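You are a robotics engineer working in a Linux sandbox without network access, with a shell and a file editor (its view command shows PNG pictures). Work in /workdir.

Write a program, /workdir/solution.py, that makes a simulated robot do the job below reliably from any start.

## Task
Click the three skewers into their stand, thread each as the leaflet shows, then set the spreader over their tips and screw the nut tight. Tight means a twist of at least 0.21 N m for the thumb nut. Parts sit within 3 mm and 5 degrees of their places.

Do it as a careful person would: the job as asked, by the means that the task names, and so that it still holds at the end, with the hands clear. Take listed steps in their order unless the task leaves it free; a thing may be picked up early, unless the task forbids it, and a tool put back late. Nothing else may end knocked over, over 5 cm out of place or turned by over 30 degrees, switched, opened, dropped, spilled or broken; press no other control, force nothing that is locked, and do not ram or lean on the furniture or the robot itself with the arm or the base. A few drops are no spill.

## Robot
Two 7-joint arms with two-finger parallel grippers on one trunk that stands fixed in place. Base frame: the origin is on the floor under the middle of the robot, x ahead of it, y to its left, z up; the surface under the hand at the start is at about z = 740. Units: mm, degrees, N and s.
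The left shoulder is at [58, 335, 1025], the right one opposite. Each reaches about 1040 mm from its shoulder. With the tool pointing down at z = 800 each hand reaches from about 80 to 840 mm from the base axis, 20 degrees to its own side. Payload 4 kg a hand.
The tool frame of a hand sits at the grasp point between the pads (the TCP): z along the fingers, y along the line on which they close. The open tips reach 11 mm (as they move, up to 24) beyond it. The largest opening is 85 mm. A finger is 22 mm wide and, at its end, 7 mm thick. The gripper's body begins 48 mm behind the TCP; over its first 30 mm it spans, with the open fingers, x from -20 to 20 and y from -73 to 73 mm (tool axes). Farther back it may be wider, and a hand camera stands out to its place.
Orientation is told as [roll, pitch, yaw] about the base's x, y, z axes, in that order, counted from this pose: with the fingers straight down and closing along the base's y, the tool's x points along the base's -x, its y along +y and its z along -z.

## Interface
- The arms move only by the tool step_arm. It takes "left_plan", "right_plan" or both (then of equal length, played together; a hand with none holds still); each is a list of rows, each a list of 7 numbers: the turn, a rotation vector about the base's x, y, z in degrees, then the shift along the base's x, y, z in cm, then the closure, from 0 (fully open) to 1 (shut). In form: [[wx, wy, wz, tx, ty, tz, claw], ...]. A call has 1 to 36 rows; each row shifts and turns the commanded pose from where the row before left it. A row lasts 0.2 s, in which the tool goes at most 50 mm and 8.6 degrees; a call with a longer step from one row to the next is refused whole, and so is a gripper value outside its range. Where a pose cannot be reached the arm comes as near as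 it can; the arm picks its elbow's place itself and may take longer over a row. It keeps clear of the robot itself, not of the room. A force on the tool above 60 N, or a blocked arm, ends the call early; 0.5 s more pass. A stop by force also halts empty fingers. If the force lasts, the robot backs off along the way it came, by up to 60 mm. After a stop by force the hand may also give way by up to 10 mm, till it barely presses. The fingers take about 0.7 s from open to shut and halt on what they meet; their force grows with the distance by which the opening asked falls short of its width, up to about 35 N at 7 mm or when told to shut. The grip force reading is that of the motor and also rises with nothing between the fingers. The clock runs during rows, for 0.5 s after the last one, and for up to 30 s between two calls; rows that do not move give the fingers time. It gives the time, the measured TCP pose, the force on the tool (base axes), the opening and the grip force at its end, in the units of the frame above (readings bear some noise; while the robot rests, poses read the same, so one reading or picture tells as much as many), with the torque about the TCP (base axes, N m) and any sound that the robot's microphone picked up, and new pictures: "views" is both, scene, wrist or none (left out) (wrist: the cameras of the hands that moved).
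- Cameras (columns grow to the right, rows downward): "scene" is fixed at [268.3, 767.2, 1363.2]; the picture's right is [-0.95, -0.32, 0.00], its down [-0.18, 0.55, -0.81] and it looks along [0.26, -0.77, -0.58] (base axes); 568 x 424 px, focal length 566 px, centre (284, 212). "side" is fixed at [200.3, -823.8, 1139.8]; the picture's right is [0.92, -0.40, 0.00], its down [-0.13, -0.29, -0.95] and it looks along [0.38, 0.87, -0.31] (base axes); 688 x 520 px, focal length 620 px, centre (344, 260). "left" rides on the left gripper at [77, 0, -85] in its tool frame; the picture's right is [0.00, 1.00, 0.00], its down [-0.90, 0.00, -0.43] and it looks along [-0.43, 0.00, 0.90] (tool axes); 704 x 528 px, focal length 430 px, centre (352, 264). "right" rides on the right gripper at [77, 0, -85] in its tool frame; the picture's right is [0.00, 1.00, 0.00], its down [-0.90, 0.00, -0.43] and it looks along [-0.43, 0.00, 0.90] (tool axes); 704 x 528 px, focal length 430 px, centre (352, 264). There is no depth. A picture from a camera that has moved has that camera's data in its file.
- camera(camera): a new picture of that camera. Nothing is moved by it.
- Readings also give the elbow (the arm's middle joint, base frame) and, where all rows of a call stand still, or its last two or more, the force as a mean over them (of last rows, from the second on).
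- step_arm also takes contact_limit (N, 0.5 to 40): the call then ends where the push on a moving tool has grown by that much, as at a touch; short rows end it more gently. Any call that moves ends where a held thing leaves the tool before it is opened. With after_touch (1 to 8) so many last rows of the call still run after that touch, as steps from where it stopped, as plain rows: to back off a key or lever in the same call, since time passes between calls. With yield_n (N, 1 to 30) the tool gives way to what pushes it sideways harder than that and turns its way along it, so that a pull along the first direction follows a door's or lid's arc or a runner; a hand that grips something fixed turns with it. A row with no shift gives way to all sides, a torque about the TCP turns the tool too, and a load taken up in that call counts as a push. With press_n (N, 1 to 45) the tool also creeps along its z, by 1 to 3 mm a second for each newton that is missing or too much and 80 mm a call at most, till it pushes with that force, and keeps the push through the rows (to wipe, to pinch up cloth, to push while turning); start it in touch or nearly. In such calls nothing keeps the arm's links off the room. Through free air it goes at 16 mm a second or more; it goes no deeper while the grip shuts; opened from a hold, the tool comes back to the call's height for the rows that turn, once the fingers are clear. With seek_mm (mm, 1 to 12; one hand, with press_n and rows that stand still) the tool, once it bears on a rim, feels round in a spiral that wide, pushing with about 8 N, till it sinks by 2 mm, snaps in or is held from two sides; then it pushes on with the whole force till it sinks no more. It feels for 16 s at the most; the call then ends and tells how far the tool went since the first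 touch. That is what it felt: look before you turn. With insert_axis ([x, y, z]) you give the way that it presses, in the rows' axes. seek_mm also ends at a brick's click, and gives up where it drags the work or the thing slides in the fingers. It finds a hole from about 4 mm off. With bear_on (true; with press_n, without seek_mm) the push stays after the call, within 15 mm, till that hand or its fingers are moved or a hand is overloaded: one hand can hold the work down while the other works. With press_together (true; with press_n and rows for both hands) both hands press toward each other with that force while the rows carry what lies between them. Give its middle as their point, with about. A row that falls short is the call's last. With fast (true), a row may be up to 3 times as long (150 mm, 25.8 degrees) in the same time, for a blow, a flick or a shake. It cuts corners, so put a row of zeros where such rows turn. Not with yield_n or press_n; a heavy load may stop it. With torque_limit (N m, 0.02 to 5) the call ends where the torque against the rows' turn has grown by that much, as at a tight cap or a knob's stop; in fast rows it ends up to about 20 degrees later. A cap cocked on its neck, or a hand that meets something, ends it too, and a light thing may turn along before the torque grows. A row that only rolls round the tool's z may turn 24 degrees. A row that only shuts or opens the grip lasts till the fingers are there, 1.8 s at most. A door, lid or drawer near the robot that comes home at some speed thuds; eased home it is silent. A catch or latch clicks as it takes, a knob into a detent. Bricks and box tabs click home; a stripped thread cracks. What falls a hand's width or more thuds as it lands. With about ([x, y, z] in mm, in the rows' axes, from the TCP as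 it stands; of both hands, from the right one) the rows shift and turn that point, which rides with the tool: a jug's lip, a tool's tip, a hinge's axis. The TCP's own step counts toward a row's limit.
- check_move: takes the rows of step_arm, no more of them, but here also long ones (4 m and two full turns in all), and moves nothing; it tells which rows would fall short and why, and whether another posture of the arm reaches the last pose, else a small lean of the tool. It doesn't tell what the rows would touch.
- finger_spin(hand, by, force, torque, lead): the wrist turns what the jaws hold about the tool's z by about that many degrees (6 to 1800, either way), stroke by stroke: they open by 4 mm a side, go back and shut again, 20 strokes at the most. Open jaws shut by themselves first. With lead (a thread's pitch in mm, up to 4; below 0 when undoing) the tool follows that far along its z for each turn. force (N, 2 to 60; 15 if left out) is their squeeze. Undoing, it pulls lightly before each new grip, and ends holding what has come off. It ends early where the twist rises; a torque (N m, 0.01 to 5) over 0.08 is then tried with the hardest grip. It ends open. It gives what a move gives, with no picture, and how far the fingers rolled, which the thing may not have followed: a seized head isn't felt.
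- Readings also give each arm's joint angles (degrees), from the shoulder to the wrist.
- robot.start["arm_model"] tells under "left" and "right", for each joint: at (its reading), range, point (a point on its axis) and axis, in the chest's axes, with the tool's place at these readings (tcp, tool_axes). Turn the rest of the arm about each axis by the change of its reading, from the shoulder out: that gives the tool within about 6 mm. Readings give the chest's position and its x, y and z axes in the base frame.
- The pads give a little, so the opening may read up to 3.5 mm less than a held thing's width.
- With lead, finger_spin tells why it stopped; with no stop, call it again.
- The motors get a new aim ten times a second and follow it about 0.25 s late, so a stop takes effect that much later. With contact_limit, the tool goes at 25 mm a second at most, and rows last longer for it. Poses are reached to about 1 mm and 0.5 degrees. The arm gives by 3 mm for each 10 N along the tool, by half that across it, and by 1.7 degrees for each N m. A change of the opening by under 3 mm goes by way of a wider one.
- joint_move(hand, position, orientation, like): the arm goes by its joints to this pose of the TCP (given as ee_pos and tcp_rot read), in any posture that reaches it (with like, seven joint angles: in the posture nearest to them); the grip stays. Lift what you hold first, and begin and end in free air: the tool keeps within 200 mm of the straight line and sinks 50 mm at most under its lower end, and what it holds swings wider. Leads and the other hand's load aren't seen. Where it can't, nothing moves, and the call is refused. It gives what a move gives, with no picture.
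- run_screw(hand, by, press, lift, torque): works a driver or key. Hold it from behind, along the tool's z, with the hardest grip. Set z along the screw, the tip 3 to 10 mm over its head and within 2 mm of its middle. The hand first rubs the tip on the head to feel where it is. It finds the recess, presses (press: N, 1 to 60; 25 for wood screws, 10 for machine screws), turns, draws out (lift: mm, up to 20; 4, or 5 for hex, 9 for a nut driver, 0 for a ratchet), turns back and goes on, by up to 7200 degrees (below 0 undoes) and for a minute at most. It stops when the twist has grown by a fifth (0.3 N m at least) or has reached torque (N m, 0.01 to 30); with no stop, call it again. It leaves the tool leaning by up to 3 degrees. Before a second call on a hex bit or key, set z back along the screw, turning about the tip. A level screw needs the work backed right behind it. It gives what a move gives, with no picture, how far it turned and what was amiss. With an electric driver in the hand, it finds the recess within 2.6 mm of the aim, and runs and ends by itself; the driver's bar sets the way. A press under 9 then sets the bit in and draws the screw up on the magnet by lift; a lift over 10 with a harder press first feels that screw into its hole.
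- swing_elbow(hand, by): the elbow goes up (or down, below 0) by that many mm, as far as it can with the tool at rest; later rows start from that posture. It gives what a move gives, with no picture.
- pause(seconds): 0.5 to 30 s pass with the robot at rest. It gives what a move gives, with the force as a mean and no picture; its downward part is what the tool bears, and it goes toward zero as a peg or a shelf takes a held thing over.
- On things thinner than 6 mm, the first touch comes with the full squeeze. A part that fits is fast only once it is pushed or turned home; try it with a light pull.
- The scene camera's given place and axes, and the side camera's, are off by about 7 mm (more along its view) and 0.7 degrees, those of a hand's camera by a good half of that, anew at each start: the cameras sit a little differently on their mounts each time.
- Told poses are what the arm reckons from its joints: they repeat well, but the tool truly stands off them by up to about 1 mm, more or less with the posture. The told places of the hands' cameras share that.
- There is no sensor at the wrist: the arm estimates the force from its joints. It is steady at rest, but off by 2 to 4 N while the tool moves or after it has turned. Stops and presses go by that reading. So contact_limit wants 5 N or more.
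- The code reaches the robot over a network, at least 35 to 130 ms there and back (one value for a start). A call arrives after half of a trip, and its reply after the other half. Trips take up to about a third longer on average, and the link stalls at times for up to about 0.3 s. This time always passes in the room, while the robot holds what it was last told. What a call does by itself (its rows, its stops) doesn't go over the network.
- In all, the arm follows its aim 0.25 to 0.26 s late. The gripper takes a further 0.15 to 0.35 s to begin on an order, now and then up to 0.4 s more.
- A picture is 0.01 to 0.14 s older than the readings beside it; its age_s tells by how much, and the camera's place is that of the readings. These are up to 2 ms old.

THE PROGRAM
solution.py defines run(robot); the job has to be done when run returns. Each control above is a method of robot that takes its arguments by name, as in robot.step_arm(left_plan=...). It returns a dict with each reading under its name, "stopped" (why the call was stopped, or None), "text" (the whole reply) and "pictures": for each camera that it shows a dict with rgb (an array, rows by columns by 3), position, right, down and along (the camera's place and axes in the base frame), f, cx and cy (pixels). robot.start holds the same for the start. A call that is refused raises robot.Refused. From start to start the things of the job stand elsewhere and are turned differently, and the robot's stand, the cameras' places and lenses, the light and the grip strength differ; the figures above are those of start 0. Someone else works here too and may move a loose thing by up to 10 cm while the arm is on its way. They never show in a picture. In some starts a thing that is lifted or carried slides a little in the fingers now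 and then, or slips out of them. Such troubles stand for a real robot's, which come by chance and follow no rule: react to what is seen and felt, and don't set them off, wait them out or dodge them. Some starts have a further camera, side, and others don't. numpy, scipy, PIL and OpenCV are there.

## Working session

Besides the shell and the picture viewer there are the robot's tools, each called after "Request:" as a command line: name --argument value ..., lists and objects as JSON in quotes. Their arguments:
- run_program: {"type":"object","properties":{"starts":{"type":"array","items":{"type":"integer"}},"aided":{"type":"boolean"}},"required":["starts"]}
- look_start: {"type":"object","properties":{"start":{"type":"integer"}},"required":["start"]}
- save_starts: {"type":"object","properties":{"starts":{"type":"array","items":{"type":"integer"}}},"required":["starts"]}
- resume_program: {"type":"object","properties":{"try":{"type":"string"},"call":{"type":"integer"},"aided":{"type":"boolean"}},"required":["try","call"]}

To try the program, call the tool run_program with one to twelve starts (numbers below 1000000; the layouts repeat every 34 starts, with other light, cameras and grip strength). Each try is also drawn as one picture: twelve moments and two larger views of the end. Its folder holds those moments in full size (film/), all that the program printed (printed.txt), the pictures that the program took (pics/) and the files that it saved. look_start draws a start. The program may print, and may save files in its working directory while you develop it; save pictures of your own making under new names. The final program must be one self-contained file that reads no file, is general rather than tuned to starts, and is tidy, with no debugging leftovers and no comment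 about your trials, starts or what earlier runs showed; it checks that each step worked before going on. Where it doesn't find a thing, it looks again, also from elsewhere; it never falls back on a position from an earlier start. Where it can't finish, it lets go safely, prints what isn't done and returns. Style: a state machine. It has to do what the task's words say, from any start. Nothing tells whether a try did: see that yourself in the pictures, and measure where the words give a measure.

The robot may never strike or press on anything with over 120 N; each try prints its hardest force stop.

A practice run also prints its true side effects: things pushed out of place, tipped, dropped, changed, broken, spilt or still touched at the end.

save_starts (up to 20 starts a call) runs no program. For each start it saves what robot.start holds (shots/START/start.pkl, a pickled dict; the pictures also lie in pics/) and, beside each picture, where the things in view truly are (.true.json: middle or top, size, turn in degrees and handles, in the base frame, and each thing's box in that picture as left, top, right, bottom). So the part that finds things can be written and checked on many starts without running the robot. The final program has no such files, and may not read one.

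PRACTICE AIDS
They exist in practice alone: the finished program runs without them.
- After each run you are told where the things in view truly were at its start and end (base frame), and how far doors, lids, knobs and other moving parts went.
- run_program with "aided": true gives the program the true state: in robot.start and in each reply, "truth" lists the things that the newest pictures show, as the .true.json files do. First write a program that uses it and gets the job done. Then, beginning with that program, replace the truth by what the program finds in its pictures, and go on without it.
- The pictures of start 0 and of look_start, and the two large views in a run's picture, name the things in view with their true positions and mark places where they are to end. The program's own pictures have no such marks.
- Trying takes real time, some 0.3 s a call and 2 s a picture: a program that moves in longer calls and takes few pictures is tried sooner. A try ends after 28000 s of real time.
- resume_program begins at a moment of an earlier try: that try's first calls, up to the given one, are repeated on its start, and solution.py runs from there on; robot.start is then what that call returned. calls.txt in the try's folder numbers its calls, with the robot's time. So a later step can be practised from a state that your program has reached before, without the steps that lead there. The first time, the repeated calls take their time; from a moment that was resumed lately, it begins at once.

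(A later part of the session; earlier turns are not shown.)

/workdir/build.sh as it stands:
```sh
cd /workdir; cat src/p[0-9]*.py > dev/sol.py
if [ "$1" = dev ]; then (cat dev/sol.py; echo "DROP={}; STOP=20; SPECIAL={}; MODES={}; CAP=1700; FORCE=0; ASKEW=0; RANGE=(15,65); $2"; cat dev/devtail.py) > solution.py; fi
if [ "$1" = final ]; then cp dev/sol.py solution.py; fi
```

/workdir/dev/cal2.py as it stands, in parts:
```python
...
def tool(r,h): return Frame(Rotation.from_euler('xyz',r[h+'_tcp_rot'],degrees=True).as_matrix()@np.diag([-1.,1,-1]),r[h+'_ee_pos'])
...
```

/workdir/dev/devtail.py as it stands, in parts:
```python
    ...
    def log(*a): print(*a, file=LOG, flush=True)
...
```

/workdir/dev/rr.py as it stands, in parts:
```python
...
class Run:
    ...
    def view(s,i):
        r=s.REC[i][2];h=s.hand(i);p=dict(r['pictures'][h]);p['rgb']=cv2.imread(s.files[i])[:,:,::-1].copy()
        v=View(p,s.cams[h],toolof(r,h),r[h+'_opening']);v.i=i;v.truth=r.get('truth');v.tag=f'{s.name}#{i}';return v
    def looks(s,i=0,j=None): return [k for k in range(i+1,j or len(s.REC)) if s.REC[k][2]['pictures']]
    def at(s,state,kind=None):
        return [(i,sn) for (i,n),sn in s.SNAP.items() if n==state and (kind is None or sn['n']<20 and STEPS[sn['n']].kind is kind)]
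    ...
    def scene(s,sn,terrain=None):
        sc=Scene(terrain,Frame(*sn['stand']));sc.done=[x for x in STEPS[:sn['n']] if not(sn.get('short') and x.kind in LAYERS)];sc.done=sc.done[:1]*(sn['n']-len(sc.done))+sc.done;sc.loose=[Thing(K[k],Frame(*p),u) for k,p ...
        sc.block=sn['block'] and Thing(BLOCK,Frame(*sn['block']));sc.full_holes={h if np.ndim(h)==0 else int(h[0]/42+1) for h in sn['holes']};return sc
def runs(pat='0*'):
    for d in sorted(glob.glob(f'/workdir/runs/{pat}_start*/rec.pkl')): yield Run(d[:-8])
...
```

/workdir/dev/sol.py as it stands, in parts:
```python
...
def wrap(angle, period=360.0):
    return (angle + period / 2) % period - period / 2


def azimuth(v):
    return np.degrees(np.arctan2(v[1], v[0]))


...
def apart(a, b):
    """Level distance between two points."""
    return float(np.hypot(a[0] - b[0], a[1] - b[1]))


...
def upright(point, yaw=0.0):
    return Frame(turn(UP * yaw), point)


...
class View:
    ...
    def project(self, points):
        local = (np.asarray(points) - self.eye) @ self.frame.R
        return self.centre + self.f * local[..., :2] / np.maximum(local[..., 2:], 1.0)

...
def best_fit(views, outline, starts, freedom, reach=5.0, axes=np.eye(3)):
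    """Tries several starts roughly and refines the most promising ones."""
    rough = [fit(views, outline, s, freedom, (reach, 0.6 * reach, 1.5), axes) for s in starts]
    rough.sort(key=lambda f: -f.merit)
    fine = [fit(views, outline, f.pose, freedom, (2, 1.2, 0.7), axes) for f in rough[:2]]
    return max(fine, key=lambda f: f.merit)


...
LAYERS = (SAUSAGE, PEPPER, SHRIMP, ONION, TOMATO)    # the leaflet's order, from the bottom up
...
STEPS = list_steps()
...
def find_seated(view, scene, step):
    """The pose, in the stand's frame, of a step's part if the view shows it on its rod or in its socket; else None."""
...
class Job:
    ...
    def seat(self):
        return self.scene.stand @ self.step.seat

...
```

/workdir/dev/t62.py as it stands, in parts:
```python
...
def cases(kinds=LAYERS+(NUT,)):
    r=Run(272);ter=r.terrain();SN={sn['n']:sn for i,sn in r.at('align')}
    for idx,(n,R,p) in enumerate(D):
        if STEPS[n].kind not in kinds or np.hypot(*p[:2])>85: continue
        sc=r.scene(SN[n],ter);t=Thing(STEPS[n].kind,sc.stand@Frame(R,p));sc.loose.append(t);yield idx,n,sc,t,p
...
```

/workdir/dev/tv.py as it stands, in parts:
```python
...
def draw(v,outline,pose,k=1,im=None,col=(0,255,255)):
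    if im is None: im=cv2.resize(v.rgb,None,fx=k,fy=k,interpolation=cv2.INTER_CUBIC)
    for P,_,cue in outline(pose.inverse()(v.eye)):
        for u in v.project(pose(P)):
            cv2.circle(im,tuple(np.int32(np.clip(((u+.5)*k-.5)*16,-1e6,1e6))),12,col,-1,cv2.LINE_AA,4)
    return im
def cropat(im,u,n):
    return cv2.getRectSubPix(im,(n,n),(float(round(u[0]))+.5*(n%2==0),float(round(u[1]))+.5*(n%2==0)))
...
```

```bash
cd /workdir/dev; cat > t99.py <<'E'
from rr import *
R=[]
for pat in sys.argv[1:]:
  for r in runs(pat):
    last={};st=None
    off={int(l.split()[1]):[float(x) for x in l.split()[2:]] for l in open(r.dir+'/log.txt') if l.startswith('OFFSETS')}
    for i,(n,k,rep) in enumerate(r.REC):
        for t in rep.get('truth') or []:
            if 'stand' in t['name']: st=t
            elif st and 40<apart(t['centre'],st['centre'])<62 and 785<t['centre'][2]<850:
                a=azimuth(np.array(t['centre'])-st['centre']);s=int(round((a-st['yaw']-90)/120))%3
                last[[k for k in K if k in t['name']][0],s]=t
    for s in range(3):
        if ('tomato',s) in last and ('onion',s) in last:
            o=off.get(s,[9]*6);tt=last['tomato',s]['tilt']
            R.append((o[1],o[5],last['onion',s]['tilt'],min(tt,180-tt),s))
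R=np.array(R)
for c in (0,1,4):
  for v in np.unique(R[:,c]):
    m=R[:,c]==v;print(c,v,m.sum(),R[m,2:4].mean(0).round(2),collections.Counter(R[m,2]))
print(last['onion',0],last['shrimp',0],last['tomato',0])
E
python t99.py 020; python t99.py 01[0-8]
```

```text
0 -1.0 15 [5. 5.] Counter({np.float64(5.0): 11, np.float64(6.0): 2, np.float64(4.0): 2})
0 0.0 21 [5.38 5.33] Counter({np.float64(5.0): 13, np.float64(6.0): 8})
1 -1.1 12 [4.92 4.83] Counter({np.float64(5.0): 9, np.float64(4.0): 2, np.float64(6.0): 1})
1 0.0 12 [5.33 5.33] Counter({np.float64(5.0): 8, np.float64(6.0): 4})
1 1.1 12 [5.42 5.42] Counter({np.float64(5.0): 7, np.float64(6.0): 5})
4 0.0 12 [5.08 5.08] Counter({np.float64(5.0): 9, np.float64(6.0): 2, np.float64(4.0): 1})
4 1.0 12 [5.17 5.17] Counter({np.float64(5.0): 8, np.float64(6.0): 3, np.float64(4.0): 1})
4 2.0 12 [5.42 5.33] Counter({np.float64(5.0): 7, np.float64(6.0): 5})
{'name': 'red onion square', 'centre': [692.0, 45.0, 818.0], 'size': [30.0, 30.0, 13.0], 'yaw': 173.0, 'tilt': 6, 'foot_top_z': [809.0, 826.0]} {'name': 'curled shrimp', 'centre': [694.0, 45.0, 806.0], 'size': [40.0, 36.0, 13.0], 'yaw': -100.0, 'tilt': 0, 'foot_top_z': [799.0, 812.0]} {'name': 'cherry tomato', 'centre': [692.0, 46.0, 836.0], 'size': [28.0, 28.0, 24.0], 'yaw': 168.0, 'tilt': 6, 'foot_top_z': [822.0, 850.0]}
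0 9 93 [6.96 5.11] Counter({np.int64(5): 64, np.int64(6): 20, np.int64(4): 8, np.int64(175): 1})
1 9 93 [6.96 5.11] Counter({np.int64(5): 64, np.int64(6): 20, np.int64(4): 8, np.int64(175): 1})
4 0 31 [4.97 4.97] Counter({np.int64(5): 24, np.int64(4): 4, np.int64(6): 3})
4 1 31 [5.13 5.1 ] Counter({np.int64(5): 21, np.int64(6): 7, np.int64(4): 3})
4 2 31 [10.77  5.26] Counter({np.int64(5): 19, np.int64(6): 10, np.int64(4): 1, np.int64(175): 1})Traceback (most recent call last):
  File "/workdir/dev/t99.py", line 21, in <module>
    print(last['onion',0],last['shrimp',0],last['tomato',0])
          ~~~~^^^^^^^^^^^
KeyError: ('onion', 0)
```

```bash
cd /workdir; grep -n -A14 "== straighten \[9\|== straighten \[10" runs/020_start406/log.txt | cut -c1-260 | head -90
```

```text
374:== straighten [9 shrimp] cpu 67
375-  straightening left cost 11.7 by 6.9 tool [56.2  1.9 82.1] yaw -126.9 lean 30.0 to -127 open 66
376-   #201 450.4 l n12 [640.0, 95.2, 934.5] F [0.5, 1.9, -0.9] op 66.0 j [  6  62 -12  32 -16  98 -67] 
377-   #202 451.6 l n3 views=wrist [639.9, 95.3, 934.3] F [0.8, 1.5, -0.7] op 66.0 j [  6  62 -12  32 -16  98 -67] 
378-  track_stand: from [583.6  94.6 740. ] yaw 0.1 lean 0.0 TRUE skewer stand[585.0, 95.0, 817.0]y-90.0t0 -> True | fits ([584.3  94.2 739.8] yaw 0.1 lean 0.0 s0.63) ([584.3  94.2 739.7] yaw -0.2 lean 0.0 s0.64) ([584.3  94.2 739.7] yaw -0.2 lean 0.0 s0.64) (
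379-   #203 453.3 l n1 [640.5, 96.2, 935.3] F [2.5, 1.3, 0.9] op 66.0 j [  6  62 -12  32 -16  98 -67] 
380-   #204 458.5 l n23 contact_limit=8 [640.8, 96.1, 822.6] F [-1.2, -0.5, -0.9] op 66.0 j [  5  67 -11  42 -16  85 -61] 
381-   #205 460.4 l n1 [640.5, 97.1, 822.7] F [-1.2, -0.4, -0.7] op 38.4 j [  5  67 -11  42 -16  84 -61] 
382-   #206 461.4 l n2 contact_limit=8 [640.0, 97.9, 823.1] F [1.0, -1.1, 0.0] op 38.4 j [  3  64 -13  49 -16  78 -65] 
383-   #207 462.7 l n1 [640.1, 97.7, 823.2] F [-0.3, -0.6, -0.7] op 48.4 j [  3  64 -13  49 -16  78 -65] 
384-== check [9 shrimp] cpu 68
385-   #208 463.9 l n3 [640.7, 97.3, 935.0] F [0.7, 1.2, 0.7] op 48.4 j [  4  58 -12  40 -17  91 -71] 
386-   #209 465.7 l n3 views=wrist [640.9, 97.1, 935.8] F [0.4, 1.1, 1.2] op 85.2 j [  4  58 -12  40 -17  91 -71] 
387-  find_seated: from [636.4  94.4 805.5] yaw -89.9 lean 0.0 TRUE green pepper s[638.0, 95.0, 794.0]y-86.0t0 curled shrimp[639.0, 94.0, 806.0]y-88.0t0 -> [51.5 -0.7 65.4] yaw -76.2 lean 0.8 | fits ([584.9  94.2 740. ] yaw 0.1 lean 0.0 s0.58) ([584.9  94.1 74
388:== straighten [9 shrimp] cpu 70
389-  straightening left cost 11.1 by -13.8 tool [55.7  2.5 82.1] yaw -121.2 lean 30.0 to -121 open 66
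390-   #210 468.3 l n1 [640.0, 96.7, 934.6] F [2.2, 2.0, 0.9] op 66.4 j [  4  58 -13  40 -17  91 -70] 
391-   #211 469.6 l n3 views=wrist [639.9, 96.7, 934.7] F [1.5, 1.9, 0.8] op 66.4 j [  4  58 -13  40 -17  91 -70] 
392-  track_stand: from [584.4  94.4 740. ] yaw 0.1 lean 0.0 TRUE skewer stand[585.0, 95.0, 817.0]y-90.0t0 -> True | fits ([585.1  94.2 740. ] yaw 0.1 lean 0.0 s0.59) ([585.1  94.1 739.9] yaw -0.4 lean 0.0 s0.60) ([585.1  94.1 739.9] yaw -0.4 lean 0.0 s0.60) (
393-   #212 471.3 l n1 [639.9, 96.7, 934.7] F [0.8, 1.8, 1.0] op 66.4 j [  4  58 -13  40 -17  91 -70] 
394-   #213 476.5 l n23 contact_limit=8 [640.2, 97.2, 822.0] F [0.4, -1.0, 0.8] op 66.4 j [  4  64 -12  48 -17  79 -64] 
395-   #214 478.4 l n1 [639.9, 97.2, 822.0] F [0.6, -0.9, 0.8] op 38.0 j [  4  64 -12  48 -17  79 -64] 
396-   #215 479.6 l n3 contact_limit=8 [641.0, 96.2, 822.2] F [-1.6, 0.2, -1.2] op 38.0 j [  7  70 -12  33 -13  92 -56] 
397-   #216 480.8 l n1 [641.0, 96.2, 822.0] F [-0.5, -0.3, -1.7] op 48.4 j [  7  70 -12  33 -13  92 -56] 
398-== check [9 shrimp] cpu 71
399-   #217 482.0 l n3 [641.0, 96.0, 935.0] F [0.2, -0.9, -1.6] op 48.4 j [  8  67 -12  20 -14 107 -62] 
400-   #218 484.0 l n3 views=wrist [641.5, 96.1, 935.1] F [1.8, -0.8, -1.1] op 85.2 j [  8  68 -12  18 -14 108 -62] 
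401-  find_seated: from [637.   94.3 805.5] yaw -89.9 lean 0.0 TRUE green pepper s[638.0, 95.0, 794.0]y-87.0t0 curled shrimp[639.0, 94.0, 806.0]y-101.0t0 -> [52.2  0.1 67.8] yaw -102.1 lean 1.2 | fits ([584.9  94.3 740. ] yaw 0.1 lean 0.0 s0.63) ([585.   94.3 
402:== straighten [9 shrimp] cpu 72
403-  straightening left cost 10.5 by 12.1 tool [56.3  1.5 82.1] yaw -132.1 lean 30.0 to -132 open 66
404-   #219 486.9 l n1 [640.7, 95.5, 935.0] F [0.0, -0.7, -2.4] op 66.4 j [  7  65 -13  25 -15 103 -63] 
405-   #220 488.1 l n3 views=wrist [640.7, 95.5, 934.9] F [0.0, -1.2, -2.7] op 66.4 j [  7  65 -13  25 -15 103 -63] 
406-  track_stand: from [585.   94.2 740. ] yaw 0.1 lean 0.0 TRUE skewer stand[585.0, 95.0, 817.0]y-90.0t0 -> True | fits ([584.9  94.4 740. ] yaw 0.1 lean 0.0 s0.62) ([584.9  94.4 740. ] yaw -0.1 lean 0.0 s0.63) ([584.9  94.4 740. ] yaw -0.1 lean 0.0 s0.62) (
407-   #221 490.0 l n1 [641.0, 95.9, 935.3] F [1.0, 0.4, -1.9] op 66.4 j [  7  65 -12  24 -15 104 -64] 
408-   #222 495.2 l n23 contact_limit=8 [641.5, 96.3, 822.0] F [-1.3, -0.9, 0.9] op 66.4 j [  6  69 -12  36 -14  90 -58] 
409-   #223 497.3 l n1 [641.5, 96.5, 822.3] F [-1.1, -0.7, -0.4] op 38.4 j [  6  69 -12  36 -14  90 -58] 
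410-   #224 498.5 l n3 contact_limit=8 [640.5, 97.2, 822.5] F [-0.9, 0.2, 0.4] op 38.4 j [  3  64 -13  49 -16  78 -65] 
411-   #225 499.9 l n1 [640.5, 96.8, 822.6] F [1.1, -0.7, 0.6] op 48.8 j [  3  64 -13  49 -16  78 -65] 
412-== check [9 shrimp] cpu 73
413-   #226 501.1 l n3 [641.1, 97.4, 934.9] F [0.1, -1.2, -0.2] op 48.8 j [  4  58 -13  40 -17  91 -71] 
414-   #227 502.9 l n3 views=wrist [641.1, 97.0, 935.0] F [-0.2, -1.8, 0.8] op 85.2 j [  4  58 -13  40 -17  91 -71] 
415-  find_seated: from [636.6  94.4 805.5] yaw -89.9 lean 0.0 TRUE green pepper s[638.0, 95.0, 794.0]y-75.0t0 curled shrimp[639.0, 94.0, 806.0]y-89.0t0 -> [51.9 -0.3 67.6] yaw -90.6 lean 1.0 | fits ([584.8  94.  739.8] yaw 0.1 lean 0.0 s0.55) ([584.9  94.  73
416-== choose [10 shrimp] cpu 74
```

```bash
cd /workdir; sed -n 1,265p src/p4.py
```

```text
# ---------------------------------------------------------------- planning

UPPER_ARM, FOREARM, HAND, REACH = 421.0, 315.0, 309.0, 728.0
SHOULDER_JOINT = np.array([58.0, 335.0, 1025.0])    # of the left arm
ALOFT = TABLE + STUD_TOP + 15    # hands and their loads travel above this
CAMERA = np.array([77.0, 0.0, -85.0])    # in the tool frame
OPEN = 85.0
PINCH_COST, TIPPING_COST, SHOVE_COST = 12.0, 15.0, 18.0
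RELEASE = 10.0    # how much wider than a part the fingers go to let go of it
STEEPEST_LOOK = 45    # a hand that leans more than this does not see the stand beneath it


def wrist_offset(side, tool):
    """From the shoulder to the wrist."""
    return tool.p - HAND * tool.axis - SHOULDER_JOINT * [1, SIDES[side], 1]


def strain(side, tool):
    """How hard a pose is on an arm: 0 is easy, and 1 the most that is asked of it."""
    offset = wrist_offset(side, tool)
    span, hinge = np.linalg.norm(offset), unit(np.cross(UP, offset))
    dip = np.arccos(np.clip((span ** 2 + FOREARM ** 2 - UPPER_ARM ** 2) / (2 * span * FOREARM), -1, 1))
    forearm = turn(hinge * np.degrees(dip)) @ unit(offset)
    bend = angle_between(forearm, tool.axis)
    droop = 90 - angle_between(np.cross(hinge, forearm), tool.axis)
    twist = angle_between(swing(forearm, tool.axis) @ hinge, -tool.R[:, 1])
    roll = angle_between(np.cross(forearm, tool.axis), -tool.R[:, 1]) * min(bend / 30, 1)
    return max(0, (span - 640) / (REACH - 640), (330 - span) / 80, (bend - 85) / 25, (30 - droop) / 50,
               (twist - 40) / 115, (roll - 90) / 70)


def effort(side, *tools):
    """The cost of these poses: their strain, and how far the wrist crosses over to the other arm's side."""
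    worst = max(strain(side, tool) for tool in tools)
    crossing = max(0, -SIDES[side] * tools[0]([0, 0, -HAND])[1])
    return 2.5 * worst ** 2 + crossing / 150 if worst <= 1 else np.inf


def within_reach(side, tool):
    """The pose, drawn level toward the shoulder as far as the arm's length demands."""
    offset = wrist_offset(side, tool)
    room = np.sqrt(REACH ** 2 - offset[2] ** 2) / np.hypot(*offset[:2])
    return tool + at_height(offset, 0) * min(room - 1, 0)


@functools.cache
def hand_points(opening):
    """Points all over the hand, in the tool frame: fingers, palm, knuckles, body, camera and wrist."""
    boxes = finger_boxes(opening) + [
        ((-20, 20), (-37, 37), (-78, -48)), ((-14, 14), (-69, 69), (-95, -56)),
        ((-45, 45), (-28, 28), (-150, -78)), ((-28, 28), (-45, 45), (-150, -78)),
        ((-58, -45), (-30, 30), (-112, -78)), ((45, 100), (-45, 45), (-112, -80)), ((-48, 48), (-40, 40), (-300, -295))]
    points = []
    for box in boxes:
        ticks = [np.linspace(a, b, int(abs(b - a) / 8) + 2) for a, b in box]
        lattice = np.array(list(itertools.product(*ticks)))
        points.append(lattice[(lattice[..., None] == box).any((1, 2))])
    return np.vstack(points)


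class Relief:
    """Heights of all that a hand has to keep off, with a tight margin and with a roomy one."""

    def __init__(self, scene, but=None):
        heights = scene.terrain.heights
        for vertices in scene.solids(but):
            hull = cv2.convexHull(np.int32(np.column_stack(cells(vertices)[::-1])))
            top = float(vertices[:, 2].max() - TABLE)
            heights = np.maximum(heights, cv2.fillConvexPoly(np.zeros_like(heights), hull, top))
        self.tight = np.maximum(cv2.dilate(heights, disc(1.6)), cv2.dilate((heights + 4) * (heights > 112), disc(4.6)))
        self.roomy = cv2.dilate(self.tight, disc(4.6))

    def lift(self, points, roomy=False):
        """How far the points have to rise to be clear."""
        return float((TABLE + (self.roomy if roomy else self.tight)[cells(points)] - points[:, 2]).max())


def hold_at(kind, heading, tilt, bite, depth=None):
    """The tool's pose in a part's frame. The part's axis runs through the pads, or so deep under their ends."""
    tip, R = fingertip(kind.width), attitude(heading, tilt)
    ahead, down = toward(heading) @ R * np.copysign(1, tilt), -UP @ R
    foremost, lowest = (7 * abs(way[0]) + (tip - 4) * way[2] + 4 for way in (ahead, down))
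    on_pad = [np.clip((16 if kind is SHRIMP else 10) * down[0], -5, 5), 0, tip - 6]
    place = foremost - depth if depth else ahead @ on_pad
    return Frame(R, -R @ (place * ahead + (lowest - bite) * down))


def skewer_holds():
    """A skewer that lies down may only be reached near an end, and by the very edge of the pads."""
    for heading, tilt, bite in itertools.product(range(0, 360, 15), range(-150, 151, 10), range(-40, 71, 10)):
        risks = {None: 0} if abs(tilt) < 45 else {11: 0, 6: 1, 3.2: 2, 1.8: 5}
        for depth, risk in risks.items():
            cost = risk + abs(bite) ** 0.5 / 3 + min(((tilt - 15) / 30) ** 2, 2)
            yield cost, hold_at(SKEWER, heading, tilt, bite, depth)


def piece_holds(kind):
    """Squares turn true as the fingers close. Leaning pads ride up on a shrimp's flanks."""
    for heading, tilt, (rank, bite) in itertools.product(range(0, 360, 15), range(-60, 61, 10), enumerate(kind.bites)):
        if kind is SHRIMP:
            cost = abs(wrap(heading - 90, 180)) ** 0.5 / 2.5 + min(((tilt - 4) / 9) ** 2, 4 + abs(tilt) / 20)
        else:
            cost = abs(wrap(heading, 90)) / 6 * (kind.period == 90) + min(((tilt - 15) / 30) ** 2, abs(tilt) / 10)
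        across = toward(heading + 90)
        sides = np.percentile(kind.shape @ across, (0, 100))
        yield cost + rank, hold_at(kind, heading, tilt, bite) + across * sides.mean()


@functools.cache
def holds(kind):
    """Ways to take a part, cheapest first, as (cost, the tool's pose in the part's frame)."""
    return sorted(skewer_holds() if kind is SKEWER else piece_holds(kind), key=lambda way: way[0])


def stances(thing):
    """The poses that describe a part equally well and whose z could end upward."""
    pose, flip = thing.pose, Frame(turn([0, 180, 0]), np.zeros(3))
    if not thing.kind.period:
        pose = Frame(swing(UP, pose.axis) @ turn(UP * azimuth(pose.axis) * (pose.lean > 5)), pose.p)
    if thing.kind not in LAYERS:
        return [pose]
    return [stance for stance in (pose, pose @ flip) if stance.axis[2] > -0.3]


def grasps(thing):
    """The proper ways to take a part, cheapest first, as (cost, width, the part's stance, hold)."""
    for (cost, hold), stance in itertools.product(holds(thing.kind), stances(thing)):
        yield cost, thing.kind.width, stance, hold


def face_of(points, angle):
    """The points on which a pad can bear from this azimuth: all of a flat side, or just the crown of a round one."""
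    height = points @ toward(angle)
    side, crown = (points[height > height.max() - depth] for depth in (1, 0.15))
    return side if np.ptp(side @ toward(angle + 90)) > 15 else crown


def pinches(thing):
    """Makeshift ways to take a cramped or tumbled part: wherever the pads meet two opposite sides of it."""
    ways, poses = [], stances(thing)
    handles, widest = (SPREADER_ARMS, 12) if thing.kind is SPREADER else ([thing.kind.shape], OPEN)
    for points, heading in itertools.product(map(thing.pose, handles), range(0, 360, 15)):
        across = (points - points.mean(0)) @ toward(heading + 90)
        middle = upright(points.mean(0) + toward(heading + 90) * (across.max() + across.min()) / 2)
        faces = face_of(points, heading - 90), face_of(points, heading + 90)
        wobble = np.ptp(across) - np.ptp(points @ toward(heading + np.arange(60, 121, 10)).T, axis=0).min()
        tilts = range(-60, 61, 15) if np.ptp(across) < widest else ()
        for tilt, bite, depth in itertools.product(tilts, (6, 4, 2, -5), (None, 3, -5) if wobble < 2 else (None,)):
            tool = middle @ hold_at(thing.kind, heading, tilt, bite, depth)
            on_pads = [face[(abs(face - [0, 0, 5]) < [8, OPEN, 15]).all(1)] for face in map(tool.inverse(), faces)]
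            if all(map(len, on_pads)):
                skew = angle_between(on_pads[0].mean(0) - on_pads[1].mean(0), [0, 1, 0])
                stance = min(poses, key=lambda pose: pose.axis @ tool.axis)
                steepness = max(angle_between(stance.axis, -tool.axis) - 60, 0)
                cost = PINCH_COST + (skew / 10) ** 2 + (17 - bite - (depth or 11)) / 7 + steepness / 10 + abs(tilt) / 60
                ways.append((cost + wobble, round(np.ptp(across)), stance, stance.inverse() @ tool))
    return sorted(ways, key=lambda way: way[0])


@dataclass
class Plan:
    cost: float = np.inf
    tool: Frame = None
    side: str = None
    opening: float = None
    thing: Thing = None
    hold: Frame = None
    width: float = None    # between the pads once they have closed
    makeshift: bool = False    # whether the part is only taken to be set down in the open
    shove: np.ndarray = None    # how far the part is moved along instead of being taken
    by_hole: bool = False    # whether it is moved by its hole rather than from behind
    way: list = None    # for work on the stand itself: the poses of the closed hand, in the stand's frame


def best_opening(thing, width, tool, relief):
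    """The cost and the opening with which the fingers come down best on both sides of a part."""
    if tool.axis[2] > -0.4 or relief.lift(tool(hand_points(width))) > 1:
        return np.inf, None
    options, breadth = [(np.inf, None)], width
    if thing.kind in LAYERS:
        breadth = max(breadth, round(np.ptp(thing.vertices @ tool.R[:, 1])))
    for cost, play in ((0, 26), (0.2, 18), (0.7, 12), (1.6, 7)):
        points = tool(hand_points(breadth + play))
        if relief.lift(points) <= 1:
            options.append((cost + np.clip(relief.lift(points, roomy=True) - 1, 0, 3) / 3, breadth + play))
    return min(options)


def plan_grasp(thing, ways, relief, way_there, way_on=None):
    """The best of these ways to take a part, given the costs way_there(side, tool) and way_on(side, hold)."""
    best = Plan()
    for base, width, stance, hold in ways:
        if base + thing.doubt > best.cost:
            break
        tool = stance @ hold
        squeeze, opening = best_opening(thing, width, tool, relief)
        for side in SIDES if opening else ():
            cost = base + thing.doubt + squeeze + way_there(side, tool)
            if cost < best.cost:
                cost += effort(side, tool, tool + UP * 40)
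            if cost < best.cost and way_on:
                cost += way_on(side, hold)
            if cost < best.cost:
                best = Plan(cost, tool, side, opening, thing, hold, width, makeshift=not way_on)
    return best


@functools.cache
def fingertip_pokes():
    """Poses of the closed hand with a corner of its fingertips lowest, and at the origin."""
    corners = np.array(list(itertools.product((-11, 11), (-7.5, 7.5), [fingertip(0)])))
    turns = (attitude(heading, tilt) @ turn(UP * roll)
             for heading, tilt, roll in itertools.product(range(0, 360, 20), (25, 40, 55), range(45, 360, 90)))
    return [Frame(R, -min(corners @ R.T, key=lambda corner: corner[2])) for R in turns]


def plan_shove(thing, scene, way_there):
    """How the closed fingertips push a cramped part, or draw it along by its hole, to where there is more room."""
    place, best, lengths = thing.pose.p, Plan(), np.arange(0, 28, 3)
    others, everything = Relief(scene, but=thing), Relief(scene)
    level = scene.terrain.ground[cells(place)]
    to_low, to_tall = (ndimage.distance_transform_edt(others.tight < level + step) * CELL for step in (3, 18))
    room = np.minimum(to_low + 24, to_tall).clip(max=55)
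    room -= ndimage.distance_transform_edt(room < 31) * CELL
    for way, behind in itertools.product(toward(np.arange(0, 360, 20)), (0, 19, 24, 29, 34)):
        gains = room[cells(place + np.outer(lengths, way))] - room[cells(place)]
        for poke in fingertip_pokes() if gains.max() > 2 else ():
            tool = poke + (place - behind * way + UP * (-2 if behind else thing.rise - 1))
            points = tool(hand_points(0))
            if (everything if behind else others).lift(points) > 1:
                continue
            free = np.cumprod([others.lift(points + length * way) < 2 for length in lengths])
            gain, length = max(zip(gains * free, lengths))
            onward = way @ unit(at_height(tool.axis, 0))
            risk = behind / 50 if behind else 3 * (thing.pose.lean > 30) + max(0, 1 + 2 * onward)
            base = SHOVE_COST + thing.doubt + 40 / gain + risk + tool.lean / 40 if gain > 2 else np.inf
            for side in SIDES if base < best.cost else ():
                cost = base + way_there(side, tool) + effort(side, tool, tool + length * way)
                if cost < best.cost:
                    best = Plan(cost, tool, side, 0, thing, shove=(length + 4) * way, by_hole=not behind)
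    return best


def plan_tipping(thing, stand, base):
    """How a hand holds the stand by its post and tips it on its rim, so that a part slides out between two sockets.

    A stand that faces the wrong way for that is lifted and turned first.
    """
    place, best = at_height(stand.inverse()(thing.pose.p), 0), Plan()
    slide = min(-1.25 * SOCKETS - place, key=np.linalg.norm)
    for side, stray, spin, roll in itertools.product(SIDES, (0, -10, 10), range(-90, 91, 15), (-90, 90)):
        downhill = azimuth(slide) + stray
        grip, rim = Frame(attitude(downhill + roll, 0), UP * (SHOULDER - 6)), DISH_RADIUS * toward(downhill + spin)
        turned = upright(np.zeros(3), spin) @ grip
        way = [grip] + [grip + UP * 20, turned + UP * 20] * (spin != 0) + [
            Frame(turn(unit(np.cross(UP, rim)) * slope), rim - UP) @ (turned + -rim) for slope in range(0, 43, 3)]
        cost = base + abs(spin) ** 0.5 / 4 + abs(stray) / 20
        cost += effort(side, stand @ grip, stand @ turned, stand @ way[-1])
        if cost < best.cost and np.linalg.norm(slide) > 15:
            best = Plan(cost, None, side, POST_WIDTH + 20, thing, width=POST_WIDTH, shove=stand.R @ slide, way=way)
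    return best
```

```bash
cd /workdir; cat src/p5.py; cat dev/t97.py
```

```text
# ---------------------------------------------------------------- the arms

HOME = np.array([480.0, 430.0, 1010.0])    # of the left hand; the right one's lies opposite
EASY_POSTURE = [-13, 19, 0, 90, 0, 71, 13]    # joint angles at home, with the elbow straight up


class Setback(Exception):
    """A step did not work."""


class Arm:
    """One arm with its gripper and its camera."""

    def __init__(self, robot, side):
        self.robot, self.side = robot, side
        self.note(robot.start)
        self.aim = self.tool
        self.asked_opening = min(self.opening, OPEN)
        self.load, self.hold = None, None    # the kind of part held, and the tool's pose in its frame
        picture = robot.start["pictures"][side]
        axes = Rotation.from_matrix(np.column_stack([picture[key] for key in ("right", "down", "along")]))
        self.camera = Camera(self.tool.inverse() @ Frame(axes.as_matrix(), picture["position"]))

    def note(self, reply):
        self.reply = reply
        turned = Rotation.from_euler("xyz", reply[self.side + "_tcp_rot"], degrees=True).as_matrix()
        self.tool = Frame(turned @ np.diag([-1.0, 1.0, -1.0]), reply[self.side + "_ee_pos"])
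        self.opening, self.squeeze = reply[self.side + "_opening"], reply[self.side + "_gripper_force"]
        self.joints = reply[self.side + "_joint angles"]

    @property
    def held(self):
        return Thing(self.load, self.tool @ self.hold.inverse())

    def grips(self, width):
        return 0.7 * width < self.opening < width + 5

    def heard(self, sound):
        return sound in str(self.reply.get("heard"))

    def play(self, steps, **options):
        """Runs rows of turns and shifts. Tells whether the call was stopped."""
        rows = [[*map(float, step), float(1 - self.asked_opening / OPEN)] for step in steps]
        self.note(self.robot.step_arm(**{self.side + "_plan": rows}, **options))
        if self.reply["stopped"] or "press_n" in options:
            self.aim = self.tool
        if self.load and self.opening < 2.5:
            name, self.load = self.load.name, None
            raise Setback(f"the {name} left the fingers")
        return bool(self.reply["stopped"])

    def rest(self, rows=3, **options):
        self.play(np.zeros((rows, 6)), **options)

    def set_opening(self, opening):
        self.asked_opening = opening
        self.rest(1)

    def let_go(self):
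        width, self.load = self.load.width, None
        self.set_opening(max(width, self.opening) + RELEASE)

    def look(self):
        self.rest(views="wrist")
        self.aim = self.tool
        return View(self.reply["pictures"][self.side], self.camera, self.tool, self.opening)

    def coordinates(self, tool, twist=0.0):
        """Place, tilt and heading of a pose, the heading wound to about this twist of the wrist."""
        tilt = swing(-UP, tool.axis)
        expected = azimuth(wrist_offset(self.side, tool)) + twist
        return np.r_[tool.p, rotvec_of(tilt), expected + wrap(azimuth(tilt.T @ tool.R[:, 0]) - expected)]

    def steps_to(self, goals, stride):
        roll, bend, spin = self.joints[4:]
        twist = -SIDES[self.side] * (spin + roll * np.cos(np.radians(bend)))
        stations = [self.coordinates(self.aim, twist)] + [self.coordinates(goal) for goal in goals]
        poses = [self.aim]
        for a, b in zip(stations, stations[1:]):
            turning = np.linalg.norm((b - a)[3:6]) + abs(b[6] - a[6])
            count = int(max(np.linalg.norm((b - a)[:3]) / stride, turning / 8) + 0.999)
            poses += [within_reach(self.side, Frame(turn(c[3:6]) @ attitude(c[6], 0), c[:3]))
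                      for c in np.linspace(a, b, count + 1)[1:]]
        self.aim = poses[-1]
        return [np.r_[rotvec_of(b.R @ a.R.T), (b.p - a.p) / 10] for a, b in zip(poses, poses[1:])]

    def move(self, *goals, stride=38):
        """Goes through free air by way of these poses."""
        for way in (goals, goals[-1:]):
            steps = self.steps_to(way, stride)
            for first in range(0, len(steps), 36):
                if self.play(steps[first:first + 36]):
                    raise Setback(f"the {self.side} arm was stopped: {self.reply['stopped']}")
            if np.linalg.norm(self.aim.p - self.tool.p) < 8 and turn_between(self.aim, self.tool) < 4:
                return
            self.rest(5)
            self.aim = self.tool
        raise Setback(f"the {self.side} arm fell short")

    def there_and_back(self, way):
        """Follows these poses as far as it gets, and retraces them."""
        self.play(self.steps_to(way, 8)[:33] + [np.zeros(6)] * 3)
        reached = np.argmin([turn_between(pose, self.tool) + np.linalg.norm(pose.p - self.tool.p) for pose in way])
        self.move(*way[reached::-1], stride=8)

    def lower(self, goal):
        """Goes slowly to a pose and stops at a touch. Gives the distance that was left."""
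        self.play(self.steps_to([goal], 5)[:36], contact_limit=8)
        return self.tool.p[2] - goal.p[2]

    def feel_in(self):
        """Presses down lightly and feels round for a hole."""
        self.rest(5, press_n=10, seek_mm=4, insert_axis=[0, 0, -1])

    def aloft(self, tool):
        """The pose at the height at which hand and load just pass over everything."""
        lowest = tool(hand_points(0))[:, 2].min()
        if self.load:
            slip = 30 if self.load is SKEWER else 0
            lowest = min(lowest, (tool @ self.hold.inverse())(self.load.shape)[:, 2].min() - slip)
        return tool + UP * (ALOFT - lowest)

    def raised(self, tool):
        return max(tool, self.aloft(tool), key=lambda pose: pose.p[2])

    def travel(self, goal):
        self.move(self.raised(self.aim), self.raised(goal), goal)

    def park(self):
        """Goes home, and there unwinds the elbow if it has wandered."""
        home = Frame(attitude(0, 0), HOME * [1, SIDES[self.side], 1])
        if apart(home.p, self.aim.p) < 10 and turn_between(home, self.aim) < 5:
            return
        try:
            self.travel(home)
        finally:
            if not self.load and self.tool.p[2] > ALOFT + 80 and abs(self.joints[2]) > 20:
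                self.unwind(home)

    def unwind(self, home):
        with contextlib.suppress(self.robot.Refused):
            self.note(self.robot.joint_move(hand=self.side, position=home.p.tolist(), orientation=[0, 0, 180],
                                            like=EASY_POSTURE))
            self.aim = self.tool
# yaw error of find_seated (stand frame) against truth after release
from rr import *
E=collections.defaultdict(list)
for r in runs(sys.argv[1]):
    for c,sn in r.at('check'):
        st=STEPS[sn['n']];k=st.kind
        if k not in LAYERS or not k.period: continue
        v=r.view(r.looks(c)[0]);sc=r.scene(sn);seat=sc.stand@st.seat;sc.sight_stand=lambda v:None
        T=[t for t in v.truth if k.name in t['name'] and np.linalg.norm(t['centre']-seat.p)<9];S=[t for t in v.truth if 'stand' in t['name']]
        p=find_seated(v,sc,st)
        if T and S and p and T[0]['tilt']<20: E[k.name].append([wrap((sc.stand@p).yaw-T[0]['yaw'],k.period),wrap(sc.stand.yaw-S[0]['yaw']-90,120)])
        elif T: print(r.name,c,k.name,p,T[0]['tilt'])
for k,A in E.items(): A=np.array(A);print(k,len(A),np.percentile(A[:,0],[0,10,50,90,100]).round(1),'stand',np.percentile(A[:,1],[0,10,50,90,100]).round(1))
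```

```bash
cd /workdir; sh build.sh; cd dev; cat > t100.py <<'E'
# outliers of find_seated yaw
from rr import *
E=collections.defaultdict(list);cases=[]
for pat in sys.argv[1].split(','):
  for r in runs(pat):
    for c,sn in r.at('check'):
        if sn['n']>=20: continue
        st=STEPS[sn['n']];k=st.kind
        if k not in LAYERS or not k.period or not r.looks(c): continue
        v=r.view(r.looks(c)[0]);sc=r.scene(sn);seat=sc.stand@st.seat;sc.sight_stand=lambda v:None
        if not v.truth: continue
        T=[t for t in v.truth if k.name in t['name'] and np.linalg.norm(t['centre']-seat.p)<9]
        p=find_seated(v,sc,st)
        if T and p and T[0]['tilt']<20:
            e=wrap((sc.stand@p).yaw-T[0]['yaw'],k.period);E[k.name].append(e)
            if abs(e)>2.9: print(r.name,c,k.name,round(e,1),'lean',round(v.tool.lean),(p.p-st.seat.p).round(1));cases.append((r.dir,c))
        elif T: print(r.name,c,k.name,p,T[0]['tilt'])
for k,A in E.items(): A=np.array(A);print(k,len(A),np.percentile(A,[0,2,10,50,90,98,100]).round(1))
pickle.dump(cases,open('cache/seat_out.pkl','wb'))
E
time python t100.py 020,01[0-8]
```

```text
406 207 shrimp 11.6 lean 30 [ 0.5 -0.8 -0.2]
413 322 onion 3.8 lean 10 [-1.7  0.5 -3.2]
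252 318 shrimp <sol.Frame object at 0x7f85940de8d0> 175
276 335 onion <sol.Frame object at 0x7f85944838f0> 172
290 234 pepper <sol.Frame object at 0x7f8593647170> 180
275 391 pepper <sol.Frame object at 0x7f8593d4bdd0> 180
278 398 shrimp <sol.Frame object at 0x7f859485e390> 175
278 548 onion <sol.Frame object at 0x7f85942cc710> 175
281 437 shrimp <sol.Frame object at 0x7f859485fa10> 175
348 400 pepper <sol.Frame object at 0x7f8598146930> 180
348 503 shrimp <sol.Frame object at 0x7f8598144bf0> 175
354 268 pepper <sol.Frame object at 0x7f8593855e50> 180
358 363 shrimp <sol.Frame object at 0x7f859832ce90> 175
358 378 onion 4.0 lean 10 [-2.1  0.5 -2.6]
362 487 shrimp <sol.Frame object at 0x7f8594532630> 175
382 239 pepper <sol.Frame object at 0x7f8594483590> 180
pepper 183 [-1.3 -0.9 -0.2  0.4  1.1  1.5  1.9]
shrimp 173 [-2.1 -1.  -0.2  0.6  1.7  2.1 11.6]
onion 148 [-2.2 -1.2 -0.5  0.8  2.3  2.8  4. ]
real	0m44.359s
user	0m42.544s
sys	0m0.909s
```

```bash
cd /workdir; grep -n "^def best_fit" -A22 src/p2.py; grep -n "^def fit" -A45 src/p2.py; sed -n 1,60p dev/tv.py
```

```text
165:def best_fit(views, outline, starts, freedom, reach=5.0, axes=np.eye(3)):
166-    """Tries several starts roughly and refines the most promising ones."""
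167-    rough = [fit(views, outline, s, freedom, (reach, 0.6 * reach, 1.5), axes) for s in starts]
168-    rough.sort(key=lambda f: -f.merit)
169-    fine = [fit(views, outline, f.pose, freedom, (2, 1.2, 0.7), axes) for f in rough[:2]]
170-    return max(fine, key=lambda f: f.merit)
171-
172-
173-def likeliest(view, outline, poses, reach, count):
174-    """Those of many poses whose outlines, shifted level by up to reach mm, meet the most edges."""
175-    span, fits = np.arange(-reach, reach + 1, 1.8), []
176-    shifts = np.array(list(itertools.product(span, span, [0])))
177-    for pose in poses:
178-        offsets, scores = (view.project(pose.p + shifts) - view.project(pose.p))[:, None], []
179-        for points, tangents, cue in outline(pose.inverse()(view.eye)):
180-            points = pose(points[::2])
181-            outward = 1.4 * unit(np.cross(points - view.eye, tangents[::2] @ pose.R.T))
182-            inner, outer = (view.sample(view.project(points + way * outward) + offsets) for way in (-1, 1))
183-            score = edge_score((inner - outer) / (inner + outer + 60)[..., :1] / 3, cue).clip(0, 1)
184-            scores.append(np.where(view.sample(view.project(points) + offsets, view.free), score, 0.4))
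185-        support = np.hstack(scores).mean(1)
186-        fits.append(Fit(pose + shifts[support.argmax()], support.max()))
187-    return [f.pose for f in sorted(fits, key=lambda f: -f.support)[:count]]
131:def fit(views, outline, start, freedom, reaches=(5, 4, 2.5, 1.5, 1, 0.6), axes=np.eye(3)):
132-    """The pose near start at which the outline lies best on the edges of all views.
133-
134-    outline(eye) lists (points, tangents, cue) in the part's frame. freedom is the expected
135-    error of start: three shifts and three turns, along the given axes.
136-    """
137-    scaled = np.kron(np.eye(2), axes) / freedom
138-    pose, stiffness = start, scaled @ scaled.T
139-    for reach in reaches:
140-        found, count = [], 0
141-        for index, view in enumerate(views):
142-            for points, tangents, cue in outline(pose.inverse()(view.eye)):
143-                points, tangents = pose(points), tangents @ pose.R.T
144-                seen, count = view.shows(points), count + len(points)
145-                if seen.any():
146-                    normals, *edge = trace(view, points[seen], tangents[seen], cue, reach)
147-                    levers = np.radians(np.cross(points[seen] - pose.p, normals))
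148-                    found.append(np.column_stack([normals, levers, *edge, np.full(len(normals), index)]))
149-        if not found:
150-            return Fit(pose)
151-        table = np.vstack(found)
152-        slopes, (offset, strength, size, source) = table[:, :6], table[:, 6:].T
153-        gone, step = np.r_[pose.p - start.p, rotvec_of(pose.R @ start.R.T)], np.zeros(6)
154-        for tolerance in (1.0, 0.5, 0.3, 0.3):
155-            miss = (offset - slopes @ step) / np.maximum(tolerance * reach, 0.6 * size)
156-            weight = strength.clip(0, 1) ** 2 / (1 + miss ** 2) ** 2 / (size ** 2 + 0.05)
157-            normal = slopes.T @ (slopes * weight[:, None]) + stiffness
158-            step = np.linalg.solve(normal, slopes.T @ (weight * offset) - stiffness @ gone)
159-        pose = Frame(turn(step[3:]) @ pose.R, pose.p + step[:3])
160-    on_edge = (2 * strength - 1).clip(0, 1) * np.exp(-((offset - slopes @ step) / (0.5 + size)) ** 2)
161-    supports = [on_edge[source == i].sum() / max((source == i).sum(), 12) for i in range(len(views))]
162-    return Fit(pose, np.mean(supports), len(table) / count)
163-
164-
165-def best_fit(views, outline, starts, freedom, reach=5.0, axes=np.eye(3)):
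166-    """Tries several starts roughly and refines the most promising ones."""
167-    rough = [fit(views, outline, s, freedom, (reach, 0.6 * reach, 1.5), axes) for s in starts]
168-    rough.sort(key=lambda f: -f.merit)
169-    fine = [fit(views, outline, f.pose, freedom, (2, 1.2, 0.7), axes) for f in rough[:2]]
170-    return max(fine, key=lambda f: f.merit)
171-
172-
173-def likeliest(view, outline, poses, reach, count):
174-    """Those of many poses whose outlines, shifted level by up to reach mm, meet the most edges."""
175-    span, fits = np.arange(-reach, reach + 1, 1.8), []
176-    shifts = np.array(list(itertools.product(span, span, [0])))
from sol import *
import sol,pickle,time
from ds import load,sheet,STARTS
np.set_printoptions(precision=2,suppress=True,linewidth=170)
def told(p):
    u,_,v=np.linalg.svd(np.stack([p['right'],p['down'],p['along']],1));return Frame(u@v,p['position'])
def toolof(r,h): return Frame(Rotation.from_euler('xyz',r[h+'_tcp_rot'],degrees=True).as_matrix()@np.diag([-1.,1,-1]),r[h+'_ee_pos'])
def views(s,cal=True):
    T,D=load(s);cams={}
    for d in D:
        h=d['hand']
        if h not in cams: cams[h]=Camera(toolof(d['read'],h).inverse()@told(d['pic']))
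    f=f'/workdir/dev/cache/cam{s}.pkl'
    import os
    if cal is True and os.path.exists(f): cams=pickle.load(open(f,'rb'));cal=False
    for d in D:
        h=d['hand'];d['view']=View(d['pic'],cams[h],toolof(d['read'],h),d['read'][h+'_opening'])
    if cal:
        for h in cams: assert calibrate(cams[h],[d['view'] for d in D if d['hand']==h and d['tag']=='survey'])
        for d in D: d['view'].develop()
        pickle.dump(cams,open(f,'wb'))
    return T,D,cams
def draw(v,outline,pose,k=1,im=None,col=(0,255,255)):
    if im is None: im=cv2.resize(v.rgb,None,fx=k,fy=k,interpolation=cv2.INTER_CUBIC)
    for P,_,cue in outline(pose.inverse()(v.eye)):
        for u in v.project(pose(P)):
            cv2.circle(im,tuple(np.int32(np.clip(((u+.5)*k-.5)*16,-1e6,1e6))),12,col,-1,cv2.LINE_AA,4)
    return im
def cropat(im,u,n):
    return cv2.getRectSubPix(im,(n,n),(float(round(u[0]))+.5*(n%2==0),float(round(u[1]))+.5*(n%2==0)))
def tune(model,q,items,free=[3,3,3,.01,.01,5],reach=1.,n=5,least=.3):
    q=np.array(q,float)
    for it in range(n):
        H=np.eye(len(q))*3;g=np.zeros(len(q));E=[]
        for p,V in items:
            m=model(q);f=fit(V,m,p,free,(4,2,1.5,1,.6));E.append(np.r_[f.pose.p-p.p,wrap(f.pose.yaw-p.yaw),f.support])
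            if f.support<least: continue
            J=[];Y=[];ms=[model(q+.02*np.eye(len(q))[i]) for i in range(len(q))]
            for v in V:
                e=f.pose.inverse()(v.eye);ps=[x(e) for x in ms]
                for j,(P,t,c) in enumerate(m(e)):
                    nn,o,st,sz=trace(v,f.pose(P),t@f.pose.R.T,c,reach);w=st.clip(0,1)/(1+(o/.6/reach)**2)*v.shows(f.pose(P))
                    J.append(np.column_stack([np.array([((x[j][0]-P)*(nn@f.pose.R)).sum(1)/.02 for x in ps]).T,nn,np.radians(np.cross(f.pose(P)-f.pose.p,nn))])*w[:,None]);Y.append(o*w)
            J=np.vstack(J);Y=np.concatenate(Y);A,B=J[:,:-6],J[:,-6:];Pj=B@np.linalg.inv(B.T@B+np.diag(1/np.square(free)))
            A=A-Pj@(B.T@A);H+=A.T@A;g+=A.T@Y
        q+=np.linalg.solve(H,g)
    print(len(items),q,'\n   ',np.mean(E,0),np.std(E,0),np.min(E,0)[-1]);return q
```

```bash
cd /workdir/dev; cat > t101.py <<'E'
from rr import *
r=Run(406);c=207;sn=r.SNAP[c,'check'];st=STEPS[sn['n']];k=st.kind
v=r.view(r.looks(c)[0]);sc=r.scene(sn);seat=sc.stand@st.seat
ims=[]
for y in (-30,-15,-5,0,5,15,30):
    f=best_fit([v],k.outline,[upright(seat.p,seat.yaw+y)],[1.5,1.5,2,1,1,15],3)
    print(y,f.pose.p,round(f.pose.yaw,1),round(f.support,3),round(f.merit,3))
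    if y in(0,30): ims.append(cropat(draw(v,k.outline,f.pose,4),v.project(seat.p)*4,480))
ims.append(cropat(draw(v,lambda e:[],f.pose,4),v.project(seat.p)*4,480))
cv2.imwrite('../view/a.png',np.hstack(ims)[:,:,::-1])
E
python t101.py
```

```text
-30 [636.21  95.37 806.45] -114.0 0.562 0.562
-15 [636.38  94.49 807.35] -87.9 0.74 0.74
-5 [636.32  94.44 807.22] -87.4 0.755 0.755
0 [636.42  94.51 807.32] -86.3 0.754 0.754
5 [636.36  94.36 807.02] -85.1 0.747 0.747
15 [636.38  93.73 805.59] -76.4 0.785 0.785
30 [636.27  93.63 805.35] -76.4 0.763 0.763
```

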